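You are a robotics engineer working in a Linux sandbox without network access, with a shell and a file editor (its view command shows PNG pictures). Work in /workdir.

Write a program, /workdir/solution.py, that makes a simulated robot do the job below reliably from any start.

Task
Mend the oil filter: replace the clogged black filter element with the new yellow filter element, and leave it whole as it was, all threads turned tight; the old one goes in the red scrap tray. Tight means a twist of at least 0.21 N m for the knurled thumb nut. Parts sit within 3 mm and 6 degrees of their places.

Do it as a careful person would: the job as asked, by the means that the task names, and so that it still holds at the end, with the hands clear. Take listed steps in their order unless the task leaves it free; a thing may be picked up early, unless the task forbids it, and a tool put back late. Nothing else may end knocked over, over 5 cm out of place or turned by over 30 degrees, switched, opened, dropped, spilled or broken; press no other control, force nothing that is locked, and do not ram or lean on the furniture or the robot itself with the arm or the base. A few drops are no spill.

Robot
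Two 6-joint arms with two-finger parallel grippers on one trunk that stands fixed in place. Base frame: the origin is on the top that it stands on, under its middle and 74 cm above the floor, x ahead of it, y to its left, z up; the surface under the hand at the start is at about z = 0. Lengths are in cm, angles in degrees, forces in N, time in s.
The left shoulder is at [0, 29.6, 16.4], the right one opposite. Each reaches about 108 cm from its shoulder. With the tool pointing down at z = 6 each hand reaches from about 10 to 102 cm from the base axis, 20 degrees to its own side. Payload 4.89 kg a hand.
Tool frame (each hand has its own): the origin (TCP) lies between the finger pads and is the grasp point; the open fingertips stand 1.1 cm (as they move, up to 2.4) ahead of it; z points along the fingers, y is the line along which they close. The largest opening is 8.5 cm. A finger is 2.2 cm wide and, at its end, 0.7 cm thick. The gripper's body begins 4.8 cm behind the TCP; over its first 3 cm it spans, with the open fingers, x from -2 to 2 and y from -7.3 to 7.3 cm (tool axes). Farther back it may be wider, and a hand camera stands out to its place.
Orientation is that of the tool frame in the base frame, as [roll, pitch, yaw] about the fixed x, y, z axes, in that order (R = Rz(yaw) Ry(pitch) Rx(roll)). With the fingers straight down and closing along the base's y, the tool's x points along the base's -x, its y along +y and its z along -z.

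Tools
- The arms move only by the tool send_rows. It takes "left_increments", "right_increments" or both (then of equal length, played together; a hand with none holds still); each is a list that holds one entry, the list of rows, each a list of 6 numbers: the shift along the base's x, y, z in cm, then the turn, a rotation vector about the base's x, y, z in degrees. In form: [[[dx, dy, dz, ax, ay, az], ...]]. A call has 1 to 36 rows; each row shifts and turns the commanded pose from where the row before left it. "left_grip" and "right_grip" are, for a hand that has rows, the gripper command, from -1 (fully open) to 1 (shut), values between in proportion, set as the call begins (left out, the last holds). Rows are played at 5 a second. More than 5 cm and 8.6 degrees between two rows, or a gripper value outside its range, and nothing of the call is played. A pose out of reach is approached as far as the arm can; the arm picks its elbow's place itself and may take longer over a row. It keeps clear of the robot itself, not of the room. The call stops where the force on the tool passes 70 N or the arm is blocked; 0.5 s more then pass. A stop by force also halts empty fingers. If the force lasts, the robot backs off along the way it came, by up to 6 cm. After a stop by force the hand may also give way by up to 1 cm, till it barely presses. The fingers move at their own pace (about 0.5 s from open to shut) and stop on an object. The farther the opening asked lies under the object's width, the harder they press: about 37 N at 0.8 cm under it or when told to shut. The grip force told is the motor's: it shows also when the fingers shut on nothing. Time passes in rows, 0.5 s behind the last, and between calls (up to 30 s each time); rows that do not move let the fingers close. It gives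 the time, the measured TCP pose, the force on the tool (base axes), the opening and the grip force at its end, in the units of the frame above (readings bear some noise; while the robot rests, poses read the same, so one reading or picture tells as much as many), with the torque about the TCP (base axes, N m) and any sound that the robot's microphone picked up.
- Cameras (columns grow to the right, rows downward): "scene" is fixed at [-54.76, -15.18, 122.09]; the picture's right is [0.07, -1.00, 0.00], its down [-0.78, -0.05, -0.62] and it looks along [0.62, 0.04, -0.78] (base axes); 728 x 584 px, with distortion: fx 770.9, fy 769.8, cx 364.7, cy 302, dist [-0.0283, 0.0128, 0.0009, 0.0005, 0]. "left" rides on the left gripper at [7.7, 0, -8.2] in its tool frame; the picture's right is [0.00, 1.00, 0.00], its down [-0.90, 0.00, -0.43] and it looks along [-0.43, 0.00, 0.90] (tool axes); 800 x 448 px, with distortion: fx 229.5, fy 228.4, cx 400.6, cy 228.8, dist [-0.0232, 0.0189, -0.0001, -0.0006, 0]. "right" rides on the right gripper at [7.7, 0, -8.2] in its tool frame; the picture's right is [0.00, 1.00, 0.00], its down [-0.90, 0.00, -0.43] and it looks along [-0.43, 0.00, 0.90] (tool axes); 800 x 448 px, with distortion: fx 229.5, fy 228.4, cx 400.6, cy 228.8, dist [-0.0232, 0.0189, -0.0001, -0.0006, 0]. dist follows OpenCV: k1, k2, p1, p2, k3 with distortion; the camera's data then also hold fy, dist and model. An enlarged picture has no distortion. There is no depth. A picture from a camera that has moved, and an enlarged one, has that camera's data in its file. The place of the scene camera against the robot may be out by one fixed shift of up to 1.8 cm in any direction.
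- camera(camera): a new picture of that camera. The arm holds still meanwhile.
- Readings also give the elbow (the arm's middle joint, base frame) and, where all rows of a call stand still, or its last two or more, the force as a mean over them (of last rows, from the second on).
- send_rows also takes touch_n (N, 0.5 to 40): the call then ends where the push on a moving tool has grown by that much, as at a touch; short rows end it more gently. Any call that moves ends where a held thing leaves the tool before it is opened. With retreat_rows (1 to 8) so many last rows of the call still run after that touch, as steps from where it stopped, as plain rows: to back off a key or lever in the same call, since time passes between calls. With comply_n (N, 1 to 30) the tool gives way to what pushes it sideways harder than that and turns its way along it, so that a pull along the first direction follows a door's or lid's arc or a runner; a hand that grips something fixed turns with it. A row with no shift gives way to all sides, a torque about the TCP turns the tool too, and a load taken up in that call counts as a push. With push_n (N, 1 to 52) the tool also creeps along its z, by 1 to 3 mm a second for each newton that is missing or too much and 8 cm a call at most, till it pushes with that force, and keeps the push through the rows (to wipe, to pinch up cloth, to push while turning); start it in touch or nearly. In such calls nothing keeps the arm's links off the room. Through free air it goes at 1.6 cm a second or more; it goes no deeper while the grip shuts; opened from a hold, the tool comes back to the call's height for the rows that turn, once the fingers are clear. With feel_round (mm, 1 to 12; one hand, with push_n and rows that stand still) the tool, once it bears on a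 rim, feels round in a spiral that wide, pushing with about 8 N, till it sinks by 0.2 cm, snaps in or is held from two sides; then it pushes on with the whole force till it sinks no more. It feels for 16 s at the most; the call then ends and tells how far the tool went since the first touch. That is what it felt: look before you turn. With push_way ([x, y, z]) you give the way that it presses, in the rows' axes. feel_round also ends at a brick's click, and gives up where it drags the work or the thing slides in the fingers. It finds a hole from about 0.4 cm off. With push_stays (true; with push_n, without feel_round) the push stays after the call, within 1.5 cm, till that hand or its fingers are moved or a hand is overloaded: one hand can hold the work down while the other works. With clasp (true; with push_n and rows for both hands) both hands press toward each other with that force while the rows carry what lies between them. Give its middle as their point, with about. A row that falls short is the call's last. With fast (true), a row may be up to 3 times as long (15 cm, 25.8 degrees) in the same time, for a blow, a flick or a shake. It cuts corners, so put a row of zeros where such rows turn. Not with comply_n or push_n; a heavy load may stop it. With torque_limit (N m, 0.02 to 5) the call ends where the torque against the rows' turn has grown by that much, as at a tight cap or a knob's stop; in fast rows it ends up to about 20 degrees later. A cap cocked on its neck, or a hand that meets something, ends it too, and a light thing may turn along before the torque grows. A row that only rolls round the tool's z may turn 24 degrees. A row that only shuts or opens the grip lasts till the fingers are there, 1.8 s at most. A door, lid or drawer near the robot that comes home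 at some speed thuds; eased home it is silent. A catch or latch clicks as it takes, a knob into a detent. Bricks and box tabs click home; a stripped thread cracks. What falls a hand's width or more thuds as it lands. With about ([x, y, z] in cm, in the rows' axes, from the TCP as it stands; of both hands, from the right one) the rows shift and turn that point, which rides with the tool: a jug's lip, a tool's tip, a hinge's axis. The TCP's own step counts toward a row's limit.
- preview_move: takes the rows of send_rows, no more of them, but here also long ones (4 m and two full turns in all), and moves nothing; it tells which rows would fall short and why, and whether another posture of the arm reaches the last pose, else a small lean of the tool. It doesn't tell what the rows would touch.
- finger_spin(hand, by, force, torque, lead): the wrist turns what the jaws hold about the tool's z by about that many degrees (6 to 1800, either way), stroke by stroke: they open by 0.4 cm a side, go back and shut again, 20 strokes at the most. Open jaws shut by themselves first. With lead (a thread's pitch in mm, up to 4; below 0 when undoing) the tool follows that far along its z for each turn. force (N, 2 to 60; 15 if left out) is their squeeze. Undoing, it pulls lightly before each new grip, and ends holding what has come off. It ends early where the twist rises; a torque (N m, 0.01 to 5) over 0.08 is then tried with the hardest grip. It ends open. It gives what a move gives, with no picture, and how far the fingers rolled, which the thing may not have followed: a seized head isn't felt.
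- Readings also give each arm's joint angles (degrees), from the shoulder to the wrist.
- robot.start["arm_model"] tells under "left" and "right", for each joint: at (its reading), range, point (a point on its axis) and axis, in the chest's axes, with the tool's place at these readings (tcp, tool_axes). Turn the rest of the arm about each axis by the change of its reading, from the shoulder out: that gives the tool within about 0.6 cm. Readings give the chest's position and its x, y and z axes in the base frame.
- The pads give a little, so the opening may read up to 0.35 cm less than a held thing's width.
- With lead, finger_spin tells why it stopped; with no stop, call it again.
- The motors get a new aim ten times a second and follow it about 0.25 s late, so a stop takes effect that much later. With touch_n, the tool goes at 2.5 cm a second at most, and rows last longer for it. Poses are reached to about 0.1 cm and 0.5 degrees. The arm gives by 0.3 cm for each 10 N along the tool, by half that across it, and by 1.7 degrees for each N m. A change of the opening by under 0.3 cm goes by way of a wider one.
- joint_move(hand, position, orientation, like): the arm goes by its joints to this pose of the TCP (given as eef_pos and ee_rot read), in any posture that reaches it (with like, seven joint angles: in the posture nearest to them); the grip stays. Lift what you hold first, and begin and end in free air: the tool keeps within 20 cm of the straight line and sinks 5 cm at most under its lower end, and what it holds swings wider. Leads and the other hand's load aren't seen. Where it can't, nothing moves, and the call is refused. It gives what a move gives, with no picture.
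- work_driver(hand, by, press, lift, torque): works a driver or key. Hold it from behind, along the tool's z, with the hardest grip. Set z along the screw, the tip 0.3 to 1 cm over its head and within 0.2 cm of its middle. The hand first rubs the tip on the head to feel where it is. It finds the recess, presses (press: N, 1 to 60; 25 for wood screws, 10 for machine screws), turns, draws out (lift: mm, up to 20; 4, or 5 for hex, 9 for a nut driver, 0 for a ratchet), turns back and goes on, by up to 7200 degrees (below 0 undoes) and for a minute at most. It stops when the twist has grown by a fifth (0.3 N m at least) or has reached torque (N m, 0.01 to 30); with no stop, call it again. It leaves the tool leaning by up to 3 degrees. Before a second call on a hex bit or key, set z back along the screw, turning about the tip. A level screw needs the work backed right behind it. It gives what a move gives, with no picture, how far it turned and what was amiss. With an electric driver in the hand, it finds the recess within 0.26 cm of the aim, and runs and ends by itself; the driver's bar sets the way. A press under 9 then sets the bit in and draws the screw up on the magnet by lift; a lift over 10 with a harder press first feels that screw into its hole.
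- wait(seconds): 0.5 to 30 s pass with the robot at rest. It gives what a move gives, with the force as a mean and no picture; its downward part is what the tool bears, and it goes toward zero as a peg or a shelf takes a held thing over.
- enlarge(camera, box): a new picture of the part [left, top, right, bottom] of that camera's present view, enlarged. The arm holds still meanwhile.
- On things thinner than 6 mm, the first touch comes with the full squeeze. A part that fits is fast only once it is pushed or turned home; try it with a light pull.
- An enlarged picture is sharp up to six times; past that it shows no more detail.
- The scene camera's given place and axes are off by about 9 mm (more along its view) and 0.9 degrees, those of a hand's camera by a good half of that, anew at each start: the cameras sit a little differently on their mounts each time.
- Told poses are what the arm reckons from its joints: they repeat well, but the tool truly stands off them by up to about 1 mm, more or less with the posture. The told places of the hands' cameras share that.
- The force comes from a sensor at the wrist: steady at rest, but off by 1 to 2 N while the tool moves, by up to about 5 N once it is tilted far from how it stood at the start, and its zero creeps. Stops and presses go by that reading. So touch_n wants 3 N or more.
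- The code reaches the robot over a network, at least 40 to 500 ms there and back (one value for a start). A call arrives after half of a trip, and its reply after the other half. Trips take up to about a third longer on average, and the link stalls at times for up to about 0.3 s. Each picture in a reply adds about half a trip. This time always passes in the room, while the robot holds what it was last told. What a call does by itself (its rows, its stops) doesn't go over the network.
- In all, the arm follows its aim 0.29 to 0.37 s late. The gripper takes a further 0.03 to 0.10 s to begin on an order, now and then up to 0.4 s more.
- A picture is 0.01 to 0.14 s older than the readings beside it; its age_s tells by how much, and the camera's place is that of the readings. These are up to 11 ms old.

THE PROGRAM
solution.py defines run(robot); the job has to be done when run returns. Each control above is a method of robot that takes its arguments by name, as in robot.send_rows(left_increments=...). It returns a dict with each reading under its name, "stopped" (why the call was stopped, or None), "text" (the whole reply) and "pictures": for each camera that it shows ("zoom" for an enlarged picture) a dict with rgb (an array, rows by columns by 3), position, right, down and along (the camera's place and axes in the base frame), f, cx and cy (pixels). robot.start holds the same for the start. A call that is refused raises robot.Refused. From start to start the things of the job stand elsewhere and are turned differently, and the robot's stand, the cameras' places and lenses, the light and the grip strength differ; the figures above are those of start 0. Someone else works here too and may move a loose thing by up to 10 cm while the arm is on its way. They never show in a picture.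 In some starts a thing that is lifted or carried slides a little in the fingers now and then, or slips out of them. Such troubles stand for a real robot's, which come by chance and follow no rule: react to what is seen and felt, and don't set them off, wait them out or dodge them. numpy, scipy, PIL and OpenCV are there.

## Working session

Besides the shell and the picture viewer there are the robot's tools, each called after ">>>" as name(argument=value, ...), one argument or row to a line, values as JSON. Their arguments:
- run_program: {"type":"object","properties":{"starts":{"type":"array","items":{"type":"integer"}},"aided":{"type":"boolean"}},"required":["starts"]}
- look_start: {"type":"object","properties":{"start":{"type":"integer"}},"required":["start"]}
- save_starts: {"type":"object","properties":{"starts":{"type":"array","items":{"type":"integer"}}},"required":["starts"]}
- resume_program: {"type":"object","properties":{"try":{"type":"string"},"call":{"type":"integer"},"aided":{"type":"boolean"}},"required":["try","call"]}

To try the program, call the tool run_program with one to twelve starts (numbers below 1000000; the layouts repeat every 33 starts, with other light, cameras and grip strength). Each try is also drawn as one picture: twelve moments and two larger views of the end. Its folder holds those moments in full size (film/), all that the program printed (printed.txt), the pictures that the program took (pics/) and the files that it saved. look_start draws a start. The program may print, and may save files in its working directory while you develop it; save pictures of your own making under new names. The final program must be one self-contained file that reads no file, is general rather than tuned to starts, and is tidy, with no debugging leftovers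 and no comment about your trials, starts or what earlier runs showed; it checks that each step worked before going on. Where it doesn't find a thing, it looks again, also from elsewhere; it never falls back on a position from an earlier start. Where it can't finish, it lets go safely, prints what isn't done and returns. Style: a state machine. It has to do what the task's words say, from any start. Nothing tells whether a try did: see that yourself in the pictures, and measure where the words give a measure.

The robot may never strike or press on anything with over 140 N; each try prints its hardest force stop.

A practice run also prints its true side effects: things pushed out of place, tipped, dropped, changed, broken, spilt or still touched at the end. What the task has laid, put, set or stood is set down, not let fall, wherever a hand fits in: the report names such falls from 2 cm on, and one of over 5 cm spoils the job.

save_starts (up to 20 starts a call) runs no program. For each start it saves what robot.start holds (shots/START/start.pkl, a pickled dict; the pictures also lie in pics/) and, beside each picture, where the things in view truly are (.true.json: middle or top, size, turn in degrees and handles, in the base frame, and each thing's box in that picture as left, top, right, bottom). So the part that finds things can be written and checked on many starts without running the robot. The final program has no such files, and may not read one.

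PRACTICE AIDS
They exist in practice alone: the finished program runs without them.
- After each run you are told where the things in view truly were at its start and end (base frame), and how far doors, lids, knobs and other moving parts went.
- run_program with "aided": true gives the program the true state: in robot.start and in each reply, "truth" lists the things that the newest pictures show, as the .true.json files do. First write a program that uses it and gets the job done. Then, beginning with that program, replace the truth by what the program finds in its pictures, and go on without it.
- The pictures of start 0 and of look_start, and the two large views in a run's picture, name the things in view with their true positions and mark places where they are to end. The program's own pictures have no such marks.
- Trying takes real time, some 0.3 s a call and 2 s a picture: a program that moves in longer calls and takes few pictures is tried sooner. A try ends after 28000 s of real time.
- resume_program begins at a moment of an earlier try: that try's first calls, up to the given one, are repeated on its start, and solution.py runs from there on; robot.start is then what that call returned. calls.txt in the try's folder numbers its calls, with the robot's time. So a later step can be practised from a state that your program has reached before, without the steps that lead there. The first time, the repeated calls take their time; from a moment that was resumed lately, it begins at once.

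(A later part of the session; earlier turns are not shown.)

```bash
cd /workdir && cat src/60_work.py src/70_job.py
```

```text
LEAD = 0.125 / 360
NUT_OPENING = 4.8
NUT_GRIP = 1.55
PULL_FORCE = 2.5
SEAT_TORQUE = 0.12
TIGHT_TORQUE = 0.3
LEANS = (0, -12, -22)


class Fitter(Lookout):
    """Takes parts up, sets them down and fits them."""

    def take(self, part):
        """Get the part into the right hand, upright, from wherever it is."""
        hand = self.right
        for holder in (self.left, self.right):
            if holder.load and (holder is self.left or holder.load is not part or not self.sits_well(hand)):
                self.set_aside(holder)
        if part.place == LOST:
            self.find(self.busy_hand(), part)
        if part.place == FILTER:
            self.lift_off(part)
        elif part.place == TABLE:
            self.bring_in_reach(part)
            self.pick_up(hand, part, LEANS[:1])

    def busy_hand(self):
        return self.right if self.left.resting is not None else self.left

    @staticmethod
    def sits_well(hand):
        return abs(hand.grasp[3]) < 8 and abs(hand.grasp[0]) < 0.7 and hand.grasp[2] > -hand.load.grip - 1.3

    def bring_in_reach(self, part):
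        """If the part lies over, or too near the right arm's base, stand it somewhere better."""
        if part.upright() and self.stance(self.right, part.grips(LEANS[:1]), part.opening, part)[0] > ROOMY:
            return
        hand = max((self.right, self.left), key=lambda arm: self.stance(arm, part.grips(LEANS), part.opening, part)[0]
                   - 1.0 * (arm is self.right and part.upright()))
        if hand is self.right and part.upright():
            return
        self.pick_up(hand, part, LEANS)
        self.set_aside(hand)
        if part.place != TABLE or not part.upright():
            raise Trouble(f"the {part.name} does not stand where it was put")

    def pick_up(self, hand, part, leans):
        """Take a part off the table, looking at it again at each stage of the way down."""
        grips = part.grips(leans)
        grip = self.hover(hand, grips, part.opening, part, cost=0.04 * np.abs(grips[:, 4]) * part.upright())
        planned = part.pose
        hand.open(part.opening)
        for z in (max(part.height, 2 * part.radius * (not part.upright())) + 4.8, grip[2], grip[2]):
            if not self.examine(hand, part) or apart(part.pose, planned) > 1.5:
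                part.place = LOST
                raise Trouble(f"the {part.name} has been moved")
            hand.settle(np.r_[grip[:2] + (part.pose - planned)[:2], hand.aim[2], grip[3:]])
            if z < hand.aim[2] - 0.5 and hand.feel(z - hand.aim[2], 5, 1.0 if z == grip[2] else 3.0):
                raise Trouble(f"the fingers met something on the way to the {part.name}")
        self.grip(hand, part)
        hand.move(np.r_[hand.aim[:2], self.travel_height(hand, hand.aim), hand.aim[3:]])

    @staticmethod
    def grip(hand, part):
        hand.note_grasp(part.pose)
        if abs(hand.shut() - 2 * part.radius) > 0.45:
            part.place = LOST
            raise Trouble(f"the fingers did not close on the {part.name}")
        hand.grasp[1] = 0
        hand.load, part.place = part, HAND

    def lift_off(self, part):
        """Draw a part off the stud."""
        hand = self.right
        if part is self.nut:
            self.unscrew()
        else:
            part.pose[:2] = self.stud
            grip = self.hover(hand, part.grips(LEANS[:1]), part.opening, FILTER)
            hand.open(part.opening)
            if not self.on_stud(hand, part):
                part.place = LOST
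                raise Trouble(f"the {part.name} does not show on the filter")
            self.come_down(hand, np.r_[part.pose[:2] if part.pose[2] > part.seat + 0.5 else self.stud,
                                       max(part.pose[2] - 0.3, part.seat) + part.grip, grip[3:]])
            part.pose[:3] = hand.measured()[:3] - part.grip * UP
            self.grip(hand, part)
        if hand.feel(self.travel_height(hand, hand.aim) - hand.aim[2], 10, 1.0):
            raise Trouble(f"the {part.name} does not come off")

    @staticmethod
    def come_down(hand, goal):
        """Line the open hand up above goal and lower it there."""
        hand.settle(np.r_[goal[:2], hand.aim[2], goal[3:]])
        if hand.feel(goal[2] - hand.aim[2], 5, 1.0):
            raise Trouble("the fingers met something on the way down")

    def lower(self, hand, z, step=0.4):
        """Lower the load till it bears on something; returns how far its middle then is above z."""
        hand.feel(z - 0.7 - hand.load_pose()[2], 4, step)
        self.measure_grasp(hand)
        return hand.load_pose()[2] - z

    def let_go(self, hand, place):
        """Leave the load where it is and rise clear of it."""
        part = hand.load
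        part.place, part.pose = place, pose(hand.load_pose(), hand.load_pose()[2], 0)
        hand.open(part.opening)
        hand.move(np.r_[hand.aim[:2], TRAVEL_Z, hand.aim[3:]])

    def stand(self, hand, goal, floor, still_there=None):
        """Set the load down from above goal; still_there checks the floor once more from close by."""
        part = hand.load
        z = floor + part.height / 2
        self.measure_grasp(hand)
        hand.move(np.r_[hand.aim[:2], min(hand.aim[2], hand.pose_for(pose(goal, z + 8.5, 0))[2]),
                        goal[3], hand.pose_for(pose(goal, z, 0))[4:]])
        hand.feel(z + (3.2 if floor else 1.5) - hand.load_pose()[2], 5, 1.0)
        if still_there and not still_there():
            raise Trouble(f"the place for the {part.name} has changed")
        if self.lower(hand, z) > 0.9:
            self.taken_spots.append(hand.load_pose()[:2])
            raise Trouble(f"something is in the way of the {part.name}")
        self.let_go(hand, TABLE)
        part.pose[2] = z
        if not self.examine(hand, part):
            self.find(hand, part)

    def set_aside(self, hand):
        """Stand the load on a free place of the table."""
        part = hand.load
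        xy = self.free_spot(hand)
        goal = self.hover(hand, self.set_downs(hand, xy, part.height / 2), part.opening)
        if not hand.view().is_bare(xy, part.radius + 1.2):
            self.taken_spots.append(xy)
            raise Trouble(f"the place for the {part.name} is taken")
        self.stand(hand, goal, 0)

    def put_in_tray(self, hand):
        part, planned = hand.load, self.tray
        shifts = np.array([[x, y, 0] for x in (0, -2.2, 2.2) for y in (0, -3, 3)]) @ turn_of(planned).T
        goals = np.vstack([self.set_downs(hand, planned[:3] + shift, TRAY_FLOOR + part.height / 2)
                           for shift in shifts])
        goal = self.hover(hand, goals, part.opening, cost=np.repeat(0.2 * apart(shifts, (0, 0)), len(YAWS)))
        above = hand.aim
        self.find_tray(hand)
        if apart(self.tray, planned) > 1.5 or apart(hand.aim, above) > 0.5:
            raise Trouble("the scrap tray has been moved")
        self.stand(hand, goal, TRAY_FLOOR, lambda: TRAY_SHAPE.likeness(hand.view(), self.tray) > 0.65)

    def aim_at_stud(self, hand, nudge):
        """Hold the load upright just over the stud's tip, or where it is if that is lower."""
        part = hand.load
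        for _ in range(3):
            before = hand.load_pose()
            if not self.measure_grasp(hand) or not self.sits_well(hand):
                self.set_aside(hand)
                raise Trouble(f"the {part.name} sat badly in the fingers")
            z = min(hand.load_pose()[2], STUD_TIP + 0.7 + part.height / 2)
            goal = hand.pose_for(pose(self.stud + nudge, max(z, min(before[2], z + 0.5)), hand.aim[3]))
            if apart(goal, hand.measured()) < 0.06 and abs(goal[2] - hand.measured()[2]) < 0.4:
                break
            hand.settle(goal)

    def slide_on(self, part):
        """Bring a part down over the stud till it sits on its seat."""
        hand = self.right
        self.take(part)
        self.hover(hand, self.set_downs(hand, self.stud, part.seat), part.opening, FILTER)
        for nudge in ((0, 0), (0, 0), (0.13, 0), (-0.13, 0), (0, 0.13), (0, -0.13)):
            self.aim_at_stud(hand, np.array(nudge))
            short = self.lower(hand, part.seat)
            if short < 0.3:
                break
            hand.feel(0.8, 10)
        else:
            if self.lower(hand, part.seat) > 1.5:
                raise Trouble(f"the {part.name} does not go down over the stud")
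        self.let_go(hand, FILTER)

    def seated(self, part):
        """Whether the part sits on its seat, as the right hand sees it from above."""
        hand = self.right
        if apart(hand.aim, self.stud) > 1 or hand.aim[2] > TRAVEL_Z + 1:
            self.hover(hand, np.array([pose(self.stud, TRAVEL_Z, yaw) for yaw in YAWS]), hand.opening)
        if not self.on_stud(hand, part):
            self.find(hand, part)
        return part.place == FILTER and abs(part.pose[2] - part.seat) < 0.35

    def arc(self):
        """The widest range of yaws through which the right hand can turn the nut."""
        hand = self.right
        self.hover(hand, np.array([pose(self.stud, self.nut.seat + NUT_GRIP, yaw) for yaw in YAWS]),
                   NUT_OPENING, FILTER)
        yaws = hand.links.facing(hand.aim) + np.arange(-150.0, 151.0, 5.0)
        poses = np.array([pose(self.stud, self.nut.seat + NUT_GRIP, yaw) for yaw in yaws])
        obstacles = np.vstack([self.obstacles(FILTER), self.left.balls()])
        runs = ndimage.label(hand.links.clearance(poses, NUT_OPENING, obstacles) > 0.8)[0]
        free = yaws[runs == np.bincount(runs)[1:].argmax() + 1] if runs.any() else []
        if len(free) < 19:
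            raise Trouble("no room to turn the nut")
        return free[0], free[-1]

    def open_round_nut(self, yaw):
        """Bring the open fingers round the nut on the stud."""
        hand = self.right
        hand.open(NUT_OPENING)
        self.travel(hand, pose(self.stud, TRAVEL_Z, yaw))
        if not self.on_stud(hand, self.nut):
            self.nut.place = LOST
            raise Trouble("the thumb nut does not show on the filter")
        self.come_down(hand, pose(self.stud, max(self.nut.pose[2] - 0.1, self.nut.seat) + NUT_GRIP, yaw))

    def swing_to(self, yaw):
        """Let go of the nut and turn the open hand round it."""
        hand = self.right
        hand.open(NUT_OPENING)
        hand.follow(between(hand.aim, pose(self.stud, hand.aim[2], yaw), turn=22), still=2)

    def gauge_stud(self):
        """Grip the tight nut from two sides: that draws the hand onto the stud's axis.

        Returns close views of the nut between the fingers.
        """
        hand, (low, _) = self.right, self.arc()
        self.open_round_nut(low + 90)
        lines, views = [], []
        for yaw in (low + 90, low):
            hand.settle(pose(self.stud, hand.aim[2], yaw))
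            if abs(hand.shut() - 2 * self.nut.radius) > 0.45:
                raise Trouble("the fingers did not close on the thumb nut")
            closing = axes_of(hand.measured())[:2, 1]
            lines.append(np.r_[closing, closing @ hand.measured()[:2]])
            views.append(hand.close_view(NUT_SHAPE, self.nut.pose))
            hand.open(NUT_OPENING)
        self.stud = np.linalg.solve(np.array(lines)[:, :2], np.array(lines)[:, 2])
        hand.move(np.r_[hand.aim[:2], TRAVEL_Z, hand.aim[3:]])
        return views

    def thread_holds(self, free_force):
        """Pull lightly at the nut in the fingers; free_force is what the hand reads with no pull."""
        hand = self.right
        level = hand.aim
        hand.follow([raised(level, 0.3)], still=3)
        pull = free_force - hand.read("ft_force")[2]
        if pull > PULL_FORCE:
            hand.follow([level])
        return pull > PULL_FORCE

    def unscrew(self):
        """Turn the nut off, stroke by stroke, and end holding it."""
        hand, (low, high) = self.right, self.arc()
        self.open_round_nut(low)
        hand.rest()
        for _ in range(int(3000 / (high - low)) + 1):
            free_force = hand.read("ft_force")[2]
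            end = hand.aim + (0, 0, LEAD * (high - low), high - low, 0, 0)
            hand.follow(between(hand.aim, end, turn=20), opening=0, pause=5)
            if not self.thread_holds(free_force):
                self.nut.pose[:3] = hand.measured()[:3] - NUT_GRIP * UP
                self.grip(hand, self.nut)
                return
            self.swing_to(low)
        raise Trouble("the thumb nut has not come off")

    def set_nut_on_stud(self, yaw):
        """Bring the nut down on the stud's tip and keep hold of it; returns the force that the free hand reads."""
        hand = self.right
        self.travel(hand, pose(self.stud, TRAVEL_Z, yaw))
        self.aim_at_stud(hand, np.zeros(2))
        if abs(hand.grasp[3]) > 3 or hand.grasp[2] < -self.nut.grip - 0.7:
            self.set_aside(hand)
            raise Trouble("the thumb nut sat badly in the fingers")
        hand.rest()
        free_force = hand.read("ft_force")[2]
        if abs(self.lower(hand, STUD_TIP - 0.3 + self.nut.height / 2, step=0.2)) > 0.5:
            raise Trouble("the thumb nut has missed the stud")
        hand.move(raised(hand.aim, -0.1))
        return free_force

    def screw_down(self):
        """Turn the nut on, stroke by stroke, till it meets the housing."""
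        hand, nut = self.right, self.nut
        if nut.place == LOST:
            self.find(hand, nut)
        if nut.place != FILTER:
            self.take(nut)
        low, high = self.arc()
        if hand.load:
            free_force = self.set_nut_on_stud(high)
        else:
            self.open_round_nut(high)
            hand.rest()
            free_force = hand.read("ft_force")[2]
            hand.shut()
        caught, turned_by = False, 0.0
        while turned_by < 3400:
            end = hand.aim - (0, 0, LEAD * (high - low), high - low, 0, 0)
            end[2] = max(end[2], nut.seat + NUT_GRIP - 0.4)
            stopped = hand.play(between(hand.aim, end, turn=20), torque_limit=SEAT_TORQUE, still=2)
            if stopped and "torque" not in stopped:
                raise Trouble(f"the right arm stopped: {stopped}")
            nut.place, hand.load = FILTER, None
            if stopped:
                return (low + high) / 2 + 40
            turned_by += high - low
            if not caught:
                level = hand.aim
                caught = self.thread_holds(free_force)
                if not caught and turned_by > 1000:
                    nut.pose[:3] = hand.measured()[:3] - NUT_GRIP * UP
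                    self.grip(hand, nut)
                    raise Trouble("the thumb nut has not caught its thread")
                hand.follow([level])
            self.swing_to(high)
            free_force = hand.read("ft_force")[2]
            hand.shut()
        raise Trouble("the thumb nut has not come to its seat")

    def tighten(self, yaw):
        """Turn the seated nut on in small steps till the wrist reads enough twist."""
        hand = self.right
        self.swing_to(yaw)
        hand.move(pose(self.stud, self.nut.seat + NUT_GRIP - 0.2, yaw))
        zero = hand.twist()
        hand.shut()
        twists = [0.0]
        while min(twists[-2:]) < TIGHT_TORQUE and len(twists) < 20:
            hand.follow([hand.aim - (0, 0, 0, 4, 0, 0)], still=2)
            twists.append(hand.twist() - zero)
        hand.open(NUT_OPENING)
        hand.move(np.r_[hand.aim[:2], TRAVEL_Z, hand.aim[3:]])
        if sorted(twists)[-2] < TIGHT_TORQUE - 0.04:
            raise Trouble("the thumb nut has not come tight")


class Job(Fitter):
    """The state machine: each state does one step, checks it and names the next state.

    A state that meets trouble is entered again, and picks up from where things then are.
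    """

    TRIES = 10

    def look_round(self):
        for hand in (self.left, self.right):
            if hand.aim[2] < LOOKOUT_Z:
                hand.move(np.r_[hand.aim[:2], LOOKOUT_Z, hand.aim[3:]])
        self.survey()
        return self.learn_left_camera

    def learn_left_camera(self):
        self.stud = self.learn_camera(self.left, self.views_round_nut(self.left), 1.0)
        self.nut.pose[:2] = self.stud
        return self.get_element_ready

    def get_element_ready(self):
        for hand in (self.left, self.right):
            if hand.load:
                self.set_aside(hand)
        if self.new.place == LOST:
            self.find(self.busy_hand(), self.new)
        self.bring_in_reach(self.new)
        return self.learn_right_camera

    def learn_right_camera(self):
        views = self.views_round_nut(self.right)
        self.stud = self.learn_camera(self.right, views, 1.0)
        self.learn_camera(self.right, views + self.gauge_stud(), 0.04)
        return self.remove_nut

    def remove(self, part):
        if part.place == LOST:
            self.find(self.right, part)
        if part.place == FILTER:
            self.lift_off(part)
        if part.place == HAND:
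            self.set_aside(self.right)
        if part.place != TABLE:
            raise Trouble(f"the {part.name} is {part.place}")

    def remove_nut(self):
        self.remove(self.nut)
        return self.remove_housing

    def remove_housing(self):
        self.remove(self.housing)
        return self.scrap_old_element

    def scrap_old_element(self):
        if self.old.place == LOST:
            self.find(self.right, self.old)
        if not self.in_tray(self.old):
            self.take(self.old)
            self.put_in_tray(self.right)
        self.find_tray(self.right)
        if not self.in_tray(self.old):
            raise Trouble("the old element is not in the tray")
        return self.check_work if self.nut.place == FILTER else self.fit_new_element

    def fit(self, part):
        if part.place == LOST:
            self.find(self.busy_hand(), part)
        if part.place != FILTER or not self.seated(part):
            self.slide_on(part)
            if not self.seated(part):
                raise Trouble(f"the {part.name} does not sit on its seat")

    def fit_new_element(self):
        self.fit(self.new)
        return self.fit_housing

    def fit_housing(self):
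        self.fit(self.housing)
        return self.fit_nut

    def fit_nut(self):
        self.tighten(self.screw_down())
        if not self.seated(self.nut):
            self.remove(self.nut)
            raise Trouble("the thumb nut came tight above its seat")
        return self.check_work

    def check_work(self):
        hand = self.right
        self.hover(hand, np.array([pose(self.old.pose, TRAVEL_Z + 4, yaw) for yaw in YAWS]), hand.opening)
        if not self.examine(hand, self.old):
            self.find(hand, self.old)
        self.find_tray(hand)
        if not self.in_tray(self.old):
            return self.scrap_old_element
        self.park(hand, 45)
        return None

    def recover(self):
        """Get the hands up and clear again, with their loads if they still have them."""
        for hand in (self.right, self.left):
            if hand.resting is not None:
                continue
            hand.rest()
            part = hand.load
            if part and hand.read("grip_width") < 2 * part.radius - 0.8:
                part.place, part.pose, hand.load = LOST, hand.load_pose(), None
            if not hand.load and hand.read("gripper_force") > 5:
                hand.open(max(hand.read("grip_width") + 1.6, part.opening if part else 0))
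            rise = self.travel_height(hand, hand.aim) - hand.aim[2]
            if rise > 0.3 and hand.feel(rise, 10, 1.0) and hand.load:
                self.let_go(hand, FILTER if apart(hand.aim, self.stud) < 2 else LOST)

    def give_up(self, state):
        """Leave things safe, and say what is not done."""
        for hand in (self.right, self.left):
            for _ in range(3):
                if hand.load:
                    self.attempt(lambda: self.set_aside(hand))
        print(f"Not done: stopped at the step '{state.__name__.replace('_', ' ')}'.")
        for part in self.parts:
            print(f"The {part.name} is {part.place}.")

    def attempt(self, action):
        """Run an action; returns whether it went through, and its result."""
        try:
            return True, action()
        except (Trouble, self.right.robot.Refused) as trouble:
            print(f"Trouble: {trouble}.")
        try:
            self.recover()
        except (Trouble, self.right.robot.Refused) as trouble:
            print(f"Trouble while getting clear: {trouble}.")
        return False, None

    def run(self):
        state, entered = self.look_round, Counter()
        while state:
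            entered[state] += 1
            if entered[state] > self.TRIES:
                self.give_up(state)
                return
            went_through, following = self.attempt(state)
            if went_through:
                state = following
        print("Done: the new element is in, the nut is tight and the old element is in the tray.")


def run(robot):
    Job(robot).run()
```

```bash
cd /workdir && cat dev/spy.py dev/data.py; ls runs | tail; ls runs/016_start134; cut -c1-220 runs/016_start134/detail.txt | tail -120
```

```text
# ---- development wrapper (not part of the final program) ----
import json, functools, time, traceback, sys
np.set_printoptions(precision=2,suppress=True,linewidth=200)
LOG=[]; DET=open('detail.txt','w'); _p=print; STACK=[]
class Spy:
    def __init__(s,robot): s.r=robot; s.start=robot.start; s.Refused=robot.Refused; s.truth=robot.start.get("truth"); s.last=robot.start; s.n=0
    def __getattr__(s,n):
        f=getattr(s.r,n)
        def g(**k):
            r=f(**k); s.n+=1
            if "truth" in r: s.truth=r["truth"]
            if "time_s" in r: s.last=r
            if r.get("pictures"):
                LOG.append(dict(tag="/".join(STACK[-3:]),cam=k["camera"],kind=n,truth=s.truth,read={a:b for a,b in s.last.items() if a.endswith(("pos","rot","width"))},mount=getattr(JOB,k["camera"]).mount.tolist(),white=getattr(JOB,k["camera"]).white.tolist()))
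            if "time_s" in r:
                h='left' if 'left_increments' in k else 'right'
                extra=[l for l in r["text"].split("\n") if not l.startswith(("left_","right_","chest","time_s","left joints","right joints","head pan"))]
                if extra: D("   !",str(extra)[:230],r[h+'_eef_pos'],r[h+'_ft_force'],r[h+'_grip_width'])
            return r
        return g
def D(*a): _p(f"{SPY.n:3} {SPY.last['time_s']:6.1f}"," "*len(STACK),*a,file=DET); DET.flush()
def print(*a):
    D("PRINT",*a); _p(SPY.n,*a)
def truth_of(part):
    for t in SPY.truth or []:
        if {'thumb nut':'nut','housing':'hous','old element':'black','new element':'yellow'}[part.name] in t['name']: return np.array(t['centre']),t['tilt']
def show(a): return a.name if hasattr(a,'name') else a.__name__ if hasattr(a,'__name__') else np.round(a,2) if isinstance(a,(np.ndarray,float)) and np.size(a)<8 else '.' if isinstance(a,(np.ndarray,list,View)) else tuple(show(b) for b in a) if isinstance(a,tuple) else a
def traced(cls,name,after=None,quiet=False):
    f=getattr(cls,name)
    @functools.wraps(f)
    def g(self,*a,**k):
        if not quiet: D(name,*[show(x) for x in a])
        STACK.append(name+" "+" ".join(x.name for x in a if isinstance(x,Part))); t=time.process_time()
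        try: r=f(self,*a,**k)
        finally: STACK.pop()
        if quiet or after: D(name if quiet else " ->",*([show(x) for x in a if hasattr(x,'name')] if quiet else []),show(r),*(after(self,r,*a) if after else ()),f"[{time.process_time()-t:.1f}s]" if time.process_time()-t>1.5 else "")
        return r
    setattr(cls,name,g)
LASTQ={}
for nm in('support','likeness'):
    def mk(nm):
        f=getattr(Shape,nm)
        def g(self,v,p):
            r=f(self,v,p); LASTQ.setdefault(nm,[]).append(round(float(r),2)); return r
        setattr(Shape,nm,g)
    mk(nm)
def q():
    r=f"sup {max(LASTQ.get('support',[0]))} lik {max(LASTQ.get('likeness',[0]))}"; LASTQ.clear(); return r
def err(part,p):
    t=truth_of(part); return ("ERR",p[:3]-t[0],t[1]) if t and p is not None else ()
for n in "look_round learn_left_camera get_element_ready learn_right_camera remove_nut remove_housing scrap_old_element fit_new_element fit_housing fit_nut check_work recover pick_up lift_off set_aside put_in_tray slide_on unscrew screw_down tighten find set_nut_on_stud".split(): traced(Job,n)
traced(Job,'examine',lambda s,r,h,p,*a:(p.pose,q(),*err(p,p.pose)),True)
traced(Job,'measure_grasp',lambda s,r,h:(h.grasp,h.load_pose()[:3],q(),*err(h.load,h.load_pose())),True)
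traced(Job,'hover',lambda s,r,h,*a:("clr",round(float(h.links.clearance(r,h.opening,s.obstacles(a[2] if len(a)>2 else None))[0]),1),s.other(h).resting),True)
traced(Job,'survey',lambda s,r:(s.stud,s.new.pose,s.tray,len(s.scenery),q()))
traced(Job,'find_tray',lambda s,r,h:(s.tray,q()),True)
traced(Job,'learn_camera',lambda s,r,h,*a:(h.mount,h.white,q()),True)
traced(Job,'gauge_stud',lambda s,r:(s.stud,),True)
traced(Job,'thread_holds',lambda s,r,f:(f,s.right.read('ft_force'),s.right.measured()[2]),True)
traced(Job,'free_spot',None,True); traced(Job,'arc',None,True); traced(Job,'lower',lambda s,r,h,*a:(h.read('ft_force'),q()),True)
traced(Hand,'twist',None,True); traced(View,'is_bare',None,True)
def run(robot):
    global SPY,JOB
    SPY=Spy(robot); JOB=Job(SPY)
    try: JOB.run()
    except Exception: D(traceback.format_exc()); raise
    finally: json.dump(LOG,open("log.json","w"))
import json,glob,numpy as np,cv2,os,sys
def lib(*names):
    g={}
    exec("".join(open(f).read() for n in names for f in sorted(glob.glob(f'/workdir/src/{n}*.py'))),g); return g
def pic(p):
    d=json.load(open(p[:-4]+'.json')); d['rgb']=cv2.imread(p)[...,::-1].copy()
    for k in('position','right','down','along'): d[k]=np.array(d[k])
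    return d
def load(run):
    L=json.load(open(run+'/log.json')); P=[p for p in sorted(glob.glob(run+'/pics/*.png'),key=lambda p:int(os.path.basename(p).split('_')[0])) if not os.path.basename(p).startswith('000')]
    for l,p in zip(L,P): l['path']=p
    return L[:len(P)]
def T(l,n):
    for t in l['truth'] or []:
        if n in t['name']: return t
015_start113
015_start116
015_start119
015_start120
015_start122
015_start124
015_start125
015_start127
016_start133
016_start134
calls.txt
detail.txt
film
film.png
log.json
pics
printed.txt
solution.py
334  567.2    find right thumb nut
337  572.3     hover right [22. -6. 40.  0.  0.  0.] clr 10.8 -45 
339  575.7     hover right [ 30. -22.  40.   0.   0.   0.] clr 10.8 -45 
341  580.2     hover right [34.  6. 40.  0.  0.  0.] clr 10.8 -45 
343  586.8     hover right [ 30. -12.  40. 180.   0.   0.] clr 10.8 -45 
345  590.3     hover right [ 24.   8.  40. 180.   0.   0.] clr 10.8 -45 
347  590.3     examine right thumb nut True [  2.31 -11.54   0.85   0.     0.     0.  ] sup 0.98 lik 0.96 ERR [-0.19  0.16 -0.05] 0 
347  590.3    pick_up right thumb nut (0,)
348  595.9     hover right thumb nut [  2.31 -11.54   2.5   90.     0.     0.  ] clr 3.2 -45 
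350  597.0     examine right thumb nut False [  2.31 -11.54   0.85   0.     0.     0.  ] sup 1.0 lik 0.5 ERR [-0.19  0.16 -0.05] 0 
350  597.0  PRINT Trouble: the thumb nut has been moved.
350  597.0  recover
351  598.7  fit_nut
351  598.7   screw_down
351  598.7    find right thumb nut
354  603.8     hover right [22. -6. 40.  0.  0.  0.] clr 10.8 -45 
356  607.0     hover right [ 30. -22.  40.   0.   0.   0.] clr 10.8 -45 
358  611.4     hover right [34.  6. 40.  0.  0.  0.] clr 10.8 -45 
360  618.0     hover right [ 30. -12.  40. 180.   0.   0.] clr 10.8 -45 
362  621.3     hover right [ 24.   8.  40. 180.   0.   0.] clr 10.8 -45 
364  621.3     examine right thumb nut True [  2.28 -11.54   0.85   0.     0.     0.  ] sup 0.99 lik 0.96 ERR [-0.22  0.16 -0.05] 0 
364  621.3    pick_up right thumb nut (0,)
365  627.0     hover right thumb nut [  2.28 -11.54   2.5   90.     0.     0.  ] clr 3.2 -45 
367  628.1     examine right thumb nut False [  2.28 -11.54   0.85   0.     0.     0.  ] sup 1.0 lik 0.51 ERR [-0.22  0.16 -0.05] 0 
367  628.1  PRINT Trouble: the thumb nut has been moved.
367  628.1  recover
368  629.9  fit_nut
368  629.9   screw_down
368  629.9    find right thumb nut
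370  629.9     examine right thumb nut False [  2.28 -11.54   0.85   0.     0.     0.  ] sup 1.0 lik 0.84 ERR [-0.22  0.16 -0.05] 0 
372  636.3     hover right [22. -6. 40.  0.  0.  0.] clr 10.8 -45 
374  639.5     hover right [ 30. -22.  40.   0.   0.   0.] clr 10.8 -45 
376  644.1     hover right [34.  6. 40.  0.  0.  0.] clr 10.8 -45 
378  650.7     hover right [ 30. -12.  40. 180.   0.   0.] clr 10.8 -45 
380  654.1     hover right [ 24.   8.  40. 180.   0.   0.] clr 10.8 -45 
382  654.1     examine right thumb nut True [  2.31 -11.56   0.85   0.     0.     0.  ] sup 0.99 lik 0.96 ERR [-0.19  0.14 -0.05] 0 
382  654.1    pick_up right thumb nut (0,)
383  659.8     hover right thumb nut [  2.31 -11.56   2.5   90.     0.     0.  ] clr 3.2 -45 
385  660.9     examine right thumb nut False [  2.31 -11.56   0.85   0.     0.     0.  ] sup 1.0 lik 0.51 ERR [-0.19  0.14 -0.05] 0 
385  660.9  PRINT Trouble: the thumb nut has been moved.
385  660.9  recover
386  662.5  fit_nut
386  662.5   screw_down
386  662.5    find right thumb nut
388  662.5     examine right thumb nut False [  2.31 -11.56   0.85   0.     0.     0.  ] sup 1.0 lik 0.84 ERR [-0.19  0.14 -0.05] 0 
390  668.9     hover right [22. -6. 40.  0.  0.  0.] clr 10.8 -45 
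392  672.3     hover right [ 30. -22.  40.   0.   0.   0.] clr 10.8 -45 
394  677.2     hover right [34.  6. 40.  0.  0.  0.] clr 10.8 -45 
396  683.8     hover right [ 30. -12.  40. 180.   0.   0.] clr 10.8 -45 
398  687.3     hover right [ 24.   8.  40. 180.   0.   0.] clr 10.8 -45 
400  687.3     examine right thumb nut True [  2.33 -11.54   0.85   0.     0.     0.  ] sup 0.98 lik 0.96 ERR [-0.17  0.16 -0.05] 0 
400  687.3    pick_up right thumb nut (0,)
401  693.2     hover right thumb nut [  2.33 -11.54   2.5   90.     0.     0.  ] clr 3.2 -45 
403  694.3     examine right thumb nut False [  2.33 -11.54   0.85   0.     0.     0.  ] sup 1.0 lik 0.51 ERR [-0.17  0.16 -0.05] 0 
403  694.3  PRINT Trouble: the thumb nut has been moved.
403  694.3  recover
404  696.0  fit_nut
404  696.0   screw_down
404  696.0    find right thumb nut
406  696.0     examine right thumb nut False [  2.33 -11.54   0.85   0.     0.     0.  ] sup 1.0 lik 0.83 ERR [-0.17  0.16 -0.05] 0 
408  702.5     hover right [22. -6. 40.  0.  0.  0.] clr 10.8 -45 
410  705.9     hover right [ 30. -22.  40.   0.   0.   0.] clr 10.8 -45 
412  710.4     hover right [34.  6. 40.  0.  0.  0.] clr 10.8 -45 
414  717.2     hover right [ 30. -12.  40. 180.   0.   0.] clr 10.8 -45 
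416  720.6     hover right [ 24.   8.  40. 180.   0.   0.] clr 10.8 -45 
418  720.6     examine right thumb nut True [  2.28 -11.54   0.85   0.     0.     0.  ] sup 0.99 lik 0.96 ERR [-0.22  0.16 -0.05] 0 
418  720.6    pick_up right thumb nut (0,)
419  726.5     hover right thumb nut [  2.28 -11.54   2.5   90.     0.     0.  ] clr 3.2 -45 
421  727.5     examine right thumb nut False [  2.28 -11.54   0.85   0.     0.     0.  ] sup 1.0 lik 0.52 ERR [-0.22  0.16 -0.05] 0 
421  727.5  PRINT Trouble: the thumb nut has been moved.
421  727.5  recover
422  729.2  fit_nut
422  729.2   screw_down
422  729.2    find right thumb nut
424  729.2     examine right thumb nut False [  2.28 -11.54   0.85   0.     0.     0.  ] sup 1.0 lik 0.83 ERR [-0.22  0.16 -0.05] 0 
426  735.6     hover right [22. -6. 40.  0.  0.  0.] clr 10.8 -45 
428  739.1     hover right [ 30. -22.  40.   0.   0.   0.] clr 10.8 -45 
430  743.5     hover right [34.  6. 40.  0.  0.  0.] clr 10.8 -45 
432  750.2     hover right [ 30. -12.  40. 180.   0.   0.] clr 10.8 -45 
434  753.7     hover right [ 24.   8.  40. 180.   0.   0.] clr 10.8 -45 
436  753.7     examine right thumb nut True [  2.28 -11.52   0.85   0.     0.     0.  ] sup 0.99 lik 0.96 ERR [-0.22  0.18 -0.05] 0 
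436  753.7    pick_up right thumb nut (0,)
437  759.5     hover right thumb nut [  2.28 -11.52   2.5   90.     0.     0.  ] clr 3.2 -45 
439  760.6     examine right thumb nut False [  2.28 -11.52   0.85   0.     0.     0.  ] sup 1.0 lik 0.51 ERR [-0.22  0.18 -0.05] 0 
439  760.6  PRINT Trouble: the thumb nut has been moved.
439  760.6  recover
440  762.3  fit_nut
440  762.3   screw_down
440  762.3    find right thumb nut
442  762.3     examine right thumb nut False [  2.28 -11.52   0.85   0.     0.     0.  ] sup 1.0 lik 0.83 ERR [-0.22  0.18 -0.05] 0 
444  768.8     hover right [22. -6. 40.  0.  0.  0.] clr 10.8 -45 
446  772.0     hover right [ 30. -22.  40.   0.   0.   0.] clr 10.8 -45 
448  776.6     hover right [34.  6. 40.  0.  0.  0.] clr 10.8 -45 
450  783.2     hover right [ 30. -12.  40. 180.   0.   0.] clr 10.8 -45 
452  786.4     hover right [ 24.   8.  40. 180.   0.   0.] clr 10.8 -45 
454  786.4     examine right thumb nut True [  2.32 -11.52   0.85   0.     0.     0.  ] sup 0.99 lik 0.96 ERR [-0.18  0.18 -0.05] 0 
454  786.4    pick_up right thumb nut (0,)
455  792.4     hover right thumb nut [  2.32 -11.52   2.5   90.     0.     0.  ] clr 3.1 -45 
457  793.5     examine right thumb nut False [  2.32 -11.52   0.85   0.     0.     0.  ] sup 1.0 lik 0.48 ERR [-0.18  0.18 -0.05] 0 
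457  793.5  PRINT Trouble: the thumb nut has been moved.
457  793.5  recover
458  795.3  fit_nut
458  795.3   screw_down
458  795.3    find right thumb nut
461  800.4     hover right [22. -6. 40.  0.  0.  0.] clr 10.8 -45 
463  803.6     hover right [ 30. -22.  40.   0.   0.   0.] clr 10.8 -45 
465  808.1     hover right [34.  6. 40.  0.  0.  0.] clr 10.8 -45 
467  814.7     hover right [ 30. -12.  40. 180.   0.   0.] clr 10.8 -45 
469  818.0     hover right [ 24.   8.  40. 180.   0.   0.] clr 10.8 -45 
471  818.0     examine right thumb nut True [  2.29 -11.52   0.85   0.     0.     0.  ] sup 1.0 lik 0.96 ERR [-0.21  0.18 -0.05] 0 
471  818.0    pick_up right thumb nut (0,)
472  824.0     hover right thumb nut [  2.29 -11.52   2.5   90.     0.     0.  ] clr 3.2 -45 
474  825.0     examine right thumb nut False [  2.29 -11.52   0.85   0.     0.     0.  ] sup 1.0 lik 0.5 ERR [-0.21  0.18 -0.05] 0 
474  825.0  PRINT Trouble: the thumb nut has been moved.
474  825.0  recover
475  826.7  PRINT Not done: stopped at the step 'fit nut'.
475  826.7  PRINT The thumb nut is not found.
475  826.7  PRINT The housing is on the filter.
475  826.7  PRINT The old element is on the table.
475  826.7  PRINT The new element is on the filter.
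```

```bash
cd /workdir && cut -c1-200 runs/016_start134/detail.txt | head -150
```

```text
  0    0.0  look_round
  1    1.4   survey
 15   19.2    -> None [11.13 -0.05] [  6.64 -21.53   2.9    0.     0.     0.  ] [  9.38  17.45   1.4  110.36   0.     0.  ] 152 sup 0 lik 0.98 [1.9s]
 15   19.2  learn_left_camera
 19   31.9   hover left [ 8.23  0.73 24.   75.    0.    0.  ] clr 4.0 45 
 23   37.1   hover left [ 11.13  -0.05  18.5  -15.     0.     0.  ] clr 3.6 45 
 27   43.7   hover left [   8.53    1.45   24.   -120.      0.      0.  ] clr 5.4 45 
 30   48.5   hover left [  11.13   -0.05   18.5  -210.      0.      0.  ] clr 3.6 45 
 32   49.6   learn_camera left [10.91 -0.08] [ 0.06  0.06 -1.11  0.32 -0.01 -0.21] [1.05 1.   0.95] sup 1.0 lik 0 
 32   49.6  get_element_ready
 32   49.6  learn_right_camera
 37   64.9   hover right [ 12.41  -2.68  24.   210.     0.     0.  ] clr 7.8 -45 
 41   70.0   hover right [ 10.91  -0.08  18.5  120.     0.     0.  ] clr 3.6 -45 
 45   76.5   hover right [11.68 -2.98 24.   15.    0.    0.  ] clr 6.4 -45 
 48   81.4   hover right [ 10.91  -0.08  18.5  -75.     0.     0.  ] clr 3.6 -45 
 50   82.5   learn_camera right [10.95  0.07] [ 0.08 -0.55  0.4   0.07 -0.19 -0.23] [1.08 1.   0.92] sup 1.0 lik 0 
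 52   86.2     hover right [ 10.95   0.07  14.4  -45.     0.     0.  ] clr 1.8 -45 
 52   86.2    arc (np.float64(-85.15), np.float64(214.85)) 
 55   89.7    examine right thumb nut True [10.92  0.08 12.84  0.    0.    0.  ] sup 1.0 lik 0.87 ERR [-0.08  0.08  0.04] 0 
 71  113.7   gauge_stud . [11.  0.] 
 71  113.7   learn_camera right [10.95  0.07] [ 0.08 -0.52  0.36 -0.01 -0.19 -0.23] [1.08 1.   0.92] sup 1.0 lik 0 
 71  113.7  remove_nut
 71  113.7   lift_off thumb nut
 71  113.7    unscrew
 72  116.4      hover right [ 11.    0.   14.4 -45.    0.    0. ] clr 2.7 -45 
 72  116.4     arc (np.float64(-85.26), np.float64(214.74)) 
 75  119.6     examine right thumb nut True [10.98  0.12 12.89  0.    0.    0.  ] sup 1.0 lik 0.9 ERR [-0.02  0.12  0.09] 0 
 84  136.8     thread_holds True 0.6 [-0.2 -1.6 -0.1] 14.54 
 89  150.0     thread_holds True 0.3 [-9.1 -4.   0.2] 14.6 
 94  163.7     thread_holds True 0.5 [-3.1 -4.2  0.2] 14.82 
 99  177.7     thread_holds True 0.6 [-5.5 -5.8 -2.7] 14.92 
104  191.7     thread_holds True 0.4 [-3.3 -3.  -2.8] 15.09 
109  205.4     thread_holds True 0.3 [-4.  -3.9 -1.1] 15.22 
114  219.4     thread_holds True 0.2 [-3.2 -3.  -2.1] 15.38 
118  232.0     thread_holds False 0.3 [ 0.1 -0.1 -0.5] 15.83 
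120  235.7   set_aside right
120  235.7    free_spot right [24.  8.] 
121  242.5    hover right [ 24.    8.    2.4 -15.   -0.1   0. ] clr 3.3 -45 
122  242.5    is_bare False 
122  242.5  PRINT Trouble: the place for the thumb nut is taken.
122  242.5  recover
123  244.1  remove_nut
123  244.1   set_aside right
123  244.1    free_spot right [  2. -12.] 
124  247.1    hover right [  2.  -12.    2.4 -15.   -0.1   0. ] clr 3.5 -45 
125  247.1    is_bare True 
126  247.1    measure_grasp right True [ 0.12  0.1  -1.83  0.1 ] [  2.45 -11.7   18.29] sup 0.98 lik 0.95 ERR [-0.05  0.1  -0.01] 0 
129  255.2        ! ["stopped in row 6 (right hand): the force on the tool changed by as much as was asked; the commanded pose now lies on the row's line, as far along as the tool got"] [2.31, -11.66,
130  255.2     measure_grasp right True [ 0.11  0.05 -1.87  0.1 ] [  2.43 -11.64   0.82] sup 0.99 lik 0.95 ERR [-0.07  0.06 -0.08] 0 
130  255.2    lower right -0.03 [ 0.4 -0.1  0.9] sup 0 lik 0 
133  259.1    examine right thumb nut True [  2.39 -11.61   0.85   0.     0.     0.  ] sup 1.0 lik 0.96 ERR [-0.11  0.09 -0.05] 0 
133  259.1  remove_housing
133  259.1   lift_off housing
134  262.0    hover right [ 11.   0.   9. -30.   0.   0.] clr 2.6 -45 
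136  263.4    examine right housing True [10.87  0.11  8.15  0.    0.    0.  ] sup 0.87 lik 0.89 ERR [-0.13  0.11  0.05] 0 
141  278.8   set_aside right
141  278.8    free_spot right [ 16. -16.] 
142  281.0    hover right [ 16.  -16.    4.8 -30.   -0.1   0. ] clr 4.6 -45 
143  281.0    is_bare True 
144  281.0    measure_grasp right True [-0.06  0.05 -0.87  0.1 ] [ 15.89 -15.98  18.9 ] sup 0.69 lik 0.85 ERR [-0.01  0.02 -0.  ] 0 
147  289.2        ! ["stopped in row 6 (right hand): the force on the tool changed by as much as was asked; the commanded pose now lies on the row's line, as far along as the tool got"] [16.06, -16.06
148  289.2     measure_grasp right True [-0.06  0.03 -0.88  0.1 ] [ 16.03 -16.     3.89] sup 0.64 lik 0.81 ERR [-0.07  0.1  -0.01] 0 
148  289.2    lower right -0.01 [ 0.5 -0.1  1.3] sup 0 lik 0 
151  293.2    examine right housing True [ 15.99 -15.97   3.9    0.     0.     0.  ] sup 0.98 lik 0.9 ERR [-0.11  0.13  0.  ] 0 
151  293.2  scrap_old_element
151  293.2   lift_off old element
152  295.8    hover right [ 11.   0.   9. -30.   0.   0.] clr 2.5 -45 
154  297.1    examine right old element True [10.91  0.13  7.19  0.    0.    0.  ] sup 0.99 lik 0.67 ERR [-0.09  0.13  0.09] 0 
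161  314.6   put_in_tray right
162  318.6    hover right [ 9.38 17.45  5.2  75.    0.    0.  ] clr 3.3 -45 
163  318.6    find_tray right None [  9.09  17.56   1.4  110.27   0.     0.  ] sup 0 lik 0.98 
164  318.6    measure_grasp right True [ 0.01  0.09 -1.96 -0.  ] [ 9.23 17.42 17.84] sup 0.97 lik 0.41 ERR [-0.07  0.02 -0.06] 0 
168  327.3        ! ["stopped in row 10 (right hand): the force on the tool changed by as much as was asked; the commanded pose now lies on the row's line, as far along as the tool got"] [9.35, 17.46,
169  327.3     measure_grasp right True [-0.03  0.06 -1.9  -0.  ] [ 9.29 17.45  3.31] sup 0.97 lik 0.98 ERR [-0.11  0.05  0.01] 0 
169  327.3    lower right 0.01 [0.1 0.1 1.4] sup 0 lik 0 
172  331.2    examine right old element True [ 9.27 17.49  3.3   0.    0.    0.  ] sup 1.0 lik 0.6 ERR [-0.13  0.09  0.  ] 0 
173  331.2   find_tray right None [  9.11  17.53   1.4  110.22   0.     0.  ] sup 0 lik 0.98 
173  331.2  fit_new_element
173  331.2   slide_on new element
173  331.2    pick_up left new element (0, -12, -22)
178  348.7     hover left new element [  6.64 -21.53   4.8  -45.     0.     0.  ] clr 2.0 60 
180  349.9     examine left new element True [  6.48 -21.22   2.9    0.     0.     0.  ] sup 1.0 lik 0.98 ERR [-0.12 -0.12  0.  ] 0 
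184  357.1     examine left new element True [  6.46 -21.21   2.9    0.     0.     0.  ] sup 1.0 lik 0.98 ERR [-0.14 -0.11  0.  ] 0 
190  365.2     examine left new element True [  6.46 -21.18   2.9    0.     0.     0.  ] sup 0.99 lik 0.98 ERR [-0.14 -0.08  0.  ] 0 
194  372.0    set_aside left
194  372.0     free_spot left [  8. -16.] 
195  373.5     hover left [  7.98 -15.99   4.79 -30.     0.     0.  ] clr 2.8 60 
196  373.5     is_bare True 
197  373.5     measure_grasp left True [ 0.03 -0.1  -1.95  0.  ] [  7.94 -16.05  17.86] sup 1.0 lik 0.9 ERR [-0.06 -0.05 -0.14] 0 
200  381.6         ! ["stopped in row 6 (left hand): the force on the tool changed by as much as was asked; the commanded pose now lies on the row's line, as far along as the tool got"] [7.98, -15.98,
201  381.6      measure_grasp left True [ 0.05 -0.11 -2.06  0.  ] [  7.97 -16.1    2.77] sup 1.0 lik 0.91 ERR [-0.03 -0.1  -0.13] 0 
201  381.6     lower left -0.13 [ 0.5 -0.5  0.7] sup 0 lik 0 
204  385.3     examine left new element True [  7.92 -16.06   2.9    0.     0.     0.  ] sup 1.0 lik 0.98 ERR [-0.08 -0.06  0.  ] 0 
204  385.3    pick_up right new element (0,)
209  398.6     hover right new element [  7.92 -16.06   4.8    0.     0.     0.  ] clr 3.2 -45 
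211  399.8     examine right new element True [  7.92 -15.93   2.9    0.     0.     0.  ] sup 1.0 lik 0.98 ERR [-0.08  0.07  0.  ] 0 
217  409.1     examine right new element True [  7.95 -15.93   2.9    0.     0.     0.  ] sup 1.0 lik 0.99 ERR [-0.05  0.07  0.  ] 0 
220  414.0     examine right new element True [  7.93 -15.94   2.9    0.     0.     0.  ] sup 1.0 lik 0.98 ERR [-0.07  0.06  0.  ] 0 
227  427.7    hover right [ 11.06  -0.03   8.96 150.    -0.3    0.  ] clr 2.9 -45 
228  427.7    measure_grasp right True [ 0.3  -0.06 -1.88  0.3 ] [10.85  0.06 17.88] sup 0.98 lik 0.83 ERR [-0.15  0.16 -0.02] 0 
231  430.4    measure_grasp right True [ 0.17 -0.08 -1.84  0.3 ] [11.11 -0.08 17.3 ] sup 0.99 lik 0.86 ERR [0.01 0.12 0.  ] 0 
235  434.1    measure_grasp right True [ 0.29 -0.03 -1.89  0.3 ] [10.92  0.04 17.21] sup 0.99 lik 0.83 ERR [-0.08  0.14  0.01] 0 
240  444.8        ! ["stopped in row 26 (right hand): the force on the tool changed by as much as was asked; the commanded pose now lies on the row's line, as far along as the tool got"] [11.22, -0.1,
241  444.8     measure_grasp right True [ 0.17 -0.02 -1.84  0.3 ] [11.07  0.01  8.21] sup 0.97 lik 0.75 ERR [-0.03  0.01  0.01] 0 
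241  444.8    lower right 1.11 [ 0.1 -0.4 -0.2] sup 0 lik 0 
243  446.5    measure_grasp right True [ 0.34 -0.04 -1.91  0.3 ] [10.99  0.02  8.9 ] sup 0.93 lik 0.74 ERR [-0.11  0.12  0.  ] 0 
244  448.6        ! ["stopped in row 4 (right hand): the force on the tool changed by as much as was asked; the commanded pose now lies on the row's line, as far along as the tool got"] [11.26, -0.15,
245  448.6     measure_grasp right True [ 0.18 -0.03 -1.84  0.3 ] [11.11 -0.02  8.26] sup 0.95 lik 0.75 ERR [0.01 0.08 0.06] 0 
245  448.6    lower right 1.16 [-1.4  0.7  0.5] sup 0 lik 0 
247  450.4    measure_grasp right True [ 0.18 -0.04 -1.84  0.3 ] [11.11 -0.03  9.  ] sup 0.97 lik 0.78 ERR [0.01 0.07 0.  ] 0 
248  452.5        ! ["stopped in row 5 (right hand): the force on the tool changed by as much as was asked; the commanded pose now lies on the row's line, as far along as the tool got"] [11.2, -0.1, 9
249  452.5     measure_grasp right True [ 0.22 -0.02 -1.78  0.3 ] [11.01  0.03  8.2 ] sup 0.98 lik 0.72 ERR [-0.09  0.13 -0.  ] 0 
249  452.5    lower right 1.1 [-1.1  0.5 -0.4] sup 0 lik 0 
251  454.2    measure_grasp right True [ 0.32 -0.06 -1.87  0.3 ] [11.01  0.04  8.95] sup 0.94 lik 0.74 ERR [-0.09  0.14 -0.05] 0 
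253  455.7    measure_grasp right True [ 0.18 -0.01 -1.85  0.3 ] [10.98 -0.15  9.13] sup 0.96 lik 0.78 ERR [-0.02  0.05  0.03] 0 
256  458.4    measure_grasp right True [ 0.29 -0.04 -1.88  0.3 ] [10.82  0.1   9.07] sup 0.97 lik 0.73 ERR [-0.08  0.1  -0.03] 0 
260  464.4        ! ["stopped in row 7 (right hand): the force on the tool changed by as much as was asked; the commanded pose now lies on the row's line, as far along as the tool got"] [11.14, -0.13,
261  464.4     measure_grasp right True [ 0.31 -0.04 -1.91  0.3 ] [10.88  0.06  7.06] sup 0.93 lik 0.74 ERR [-0.12  0.16 -0.04] 0 
261  464.4    lower right -0.04 [0.2 0.3 1.7] sup 0 lik 0 
264  467.8   examine right new element True [11.01 -0.03  7.31  0.    0.    0.  ] sup 0.97 lik 0.9 ERR [0.01 0.07 0.21] 0 
264  467.8  fit_housing
264  467.8   slide_on housing
264  467.8    pick_up right housing (0,)
265  470.7     hover right housing [ 15.99 -15.97   4.8  150.     0.     0.  ] clr 4.7 -45 
267  472.0     examine right housing True [ 16.06 -16.02   3.9    0.     0.     0.  ] sup 0.89 lik 0.89 ERR [-0.04  0.08  0.  ] 0 
270  477.4     examine right housing True [ 16.06 -15.99   3.9    0.     0.     0.  ] sup 0.82 lik 0.91 ERR [-0.04  0.11  0.  ] 0 
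274  484.2     examine right housing True [ 16.02 -15.97   3.9    0.     0.     0.  ] sup 0.77 lik 0.93 ERR [-0.08  0.13  0.  ] 0 
278  491.9    hover right [ 11.02  -0.     9.02 165.    -0.3    0.  ] clr 3.6 -45 
279  491.9    measure_grasp right True [-0.03 -0.11 -0.98  0.3 ] [11.02  0.04 18.84] sup 0.77 lik 0.8 ERR [-0.08  0.14  0.04] 1 
281  493.5    measure_grasp right True [-0.01 -0.03 -0.98  0.3 ] [10.98 -0.07 18.34] sup 0.87 lik 0.81 ERR [-0.02  0.03 -0.06] 0 
283  495.0    measure_grasp right True [ 0.01 -0.05 -0.92  0.3 ] [11.03  0.01 18.37] sup 0.91 lik 0.81 ERR [-0.07  0.11  0.07] 0 
284  500.7        ! ["stopped in row 22 (right hand): the force on the tool changed by as much as was asked; the commanded pose now lies on the row's line, as far along as the tool got"] [10.97, -0.06
285  500.7     measure_grasp right True [-0.02 -0.09 -1.02  0.3 ] [11.    0.02 10.51] sup 0.79 lik 0.9 ERR [ 0.    0.12 -0.09] 0 
285  500.7    lower right 2.41 [ 0.4 -0.3 -0.8] sup 0 lik 0 
287  502.4    measure_grasp right True [-0.04 -0.07 -0.99  0.3 ] [11.    0.01 11.31] sup 0.88 lik 0.84 ERR [-0.    0.11 -0.09] 0 
288  504.5        ! ["stopped in row 4 (right hand): the force on the tool changed by as much as was asked; the commanded pose now lies on the row's line, as far along as the tool got"] [11.02, -0.03,
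289  504.5     measure_grasp right True [ 0.02 -0.04 -0.95  0.3 ] [11.01  0.01 10.57] sup 0.89 lik 0.9 ERR [-0.09  0.11 -0.03] 0 
289  504.5    lower right 2.47 [ 0.1 -0.2 -0.6] sup 0 lik 0 
291  506.3    measure_grasp right True [-0.02 -0.07 -0.97  0.3 ] [11.03  0.02 11.3 ] sup 0.79 lik 0.84 ERR [-0.07  0.12 -0.  ] 0 
296  511.3    measure_grasp right True [-0.04 -0.05 -0.94  0.3 ] [11.16  0.   11.36] sup 0.88 lik 0.84 ERR [-0.04  0.1  -0.04] 0 
297  513.5        ! ["stopped in row 4 (right hand): the force on the tool changed by as much as was asked; the commanded pose now lies on the row's line, as far along as the tool got"] [11.09, -0.01,
298  513.5     measure_grasp right True [-0.01 -0.04 -0.94  0.3 ] [11.1   0.02 10.6 ] sup 0.79 lik 0.9 ERR [-0.1   0.02  0.  ] 0 
298  513.5    lower right 2.5 [-0.5  0.2  0.5] sup 0 lik 0 
300  515.2    measure_grasp right True [-0.01 -0.07 -0.94  0.3 ] [11.13  0.04 11.46] sup 0.79 lik 0.9 ERR [-0.07  0.04 -0.04] 0 
302  516.8    measure_grasp right True [-0.02 -0.04 -0.94  0.3 ] [10.9  -0.04 11.52] sup 0.81 lik 0.9 ERR [0.   0.06 0.02] 0 
303  519.4        ! ["stopped in row 7 (right hand): the force on the tool changed by as much as was asked; the commanded pose now lies on the row's line, as far along as the tool got"] [10.91, -0.02,
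304  519.4     measure_grasp right True [ 0.02 -0.06 -1.03  0.3 ] [10.91  0.05  9.73] sup 0.77 lik 0.91 ERR [-0.09  0.15 -0.07] 0 
304  519.4    lower right 1.63 [ 0.7  0.2 -0.6] sup 0 lik 0 
306  521.2    measure_grasp right True [-0.01 -0.07 -0.98  0.3 ] [10.92  0.04 10.57] sup 0.89 lik 0.9 ERR [-0.08  0.04 -0.03] 0 
308  522.8    measure_grasp right True [-0.01 -0.07 -0.99  0.3 ] [10.99  0.1  10.53] sup 0.9 lik 0.9 ERR [-0.01  0.1  -0.07] 0 
```

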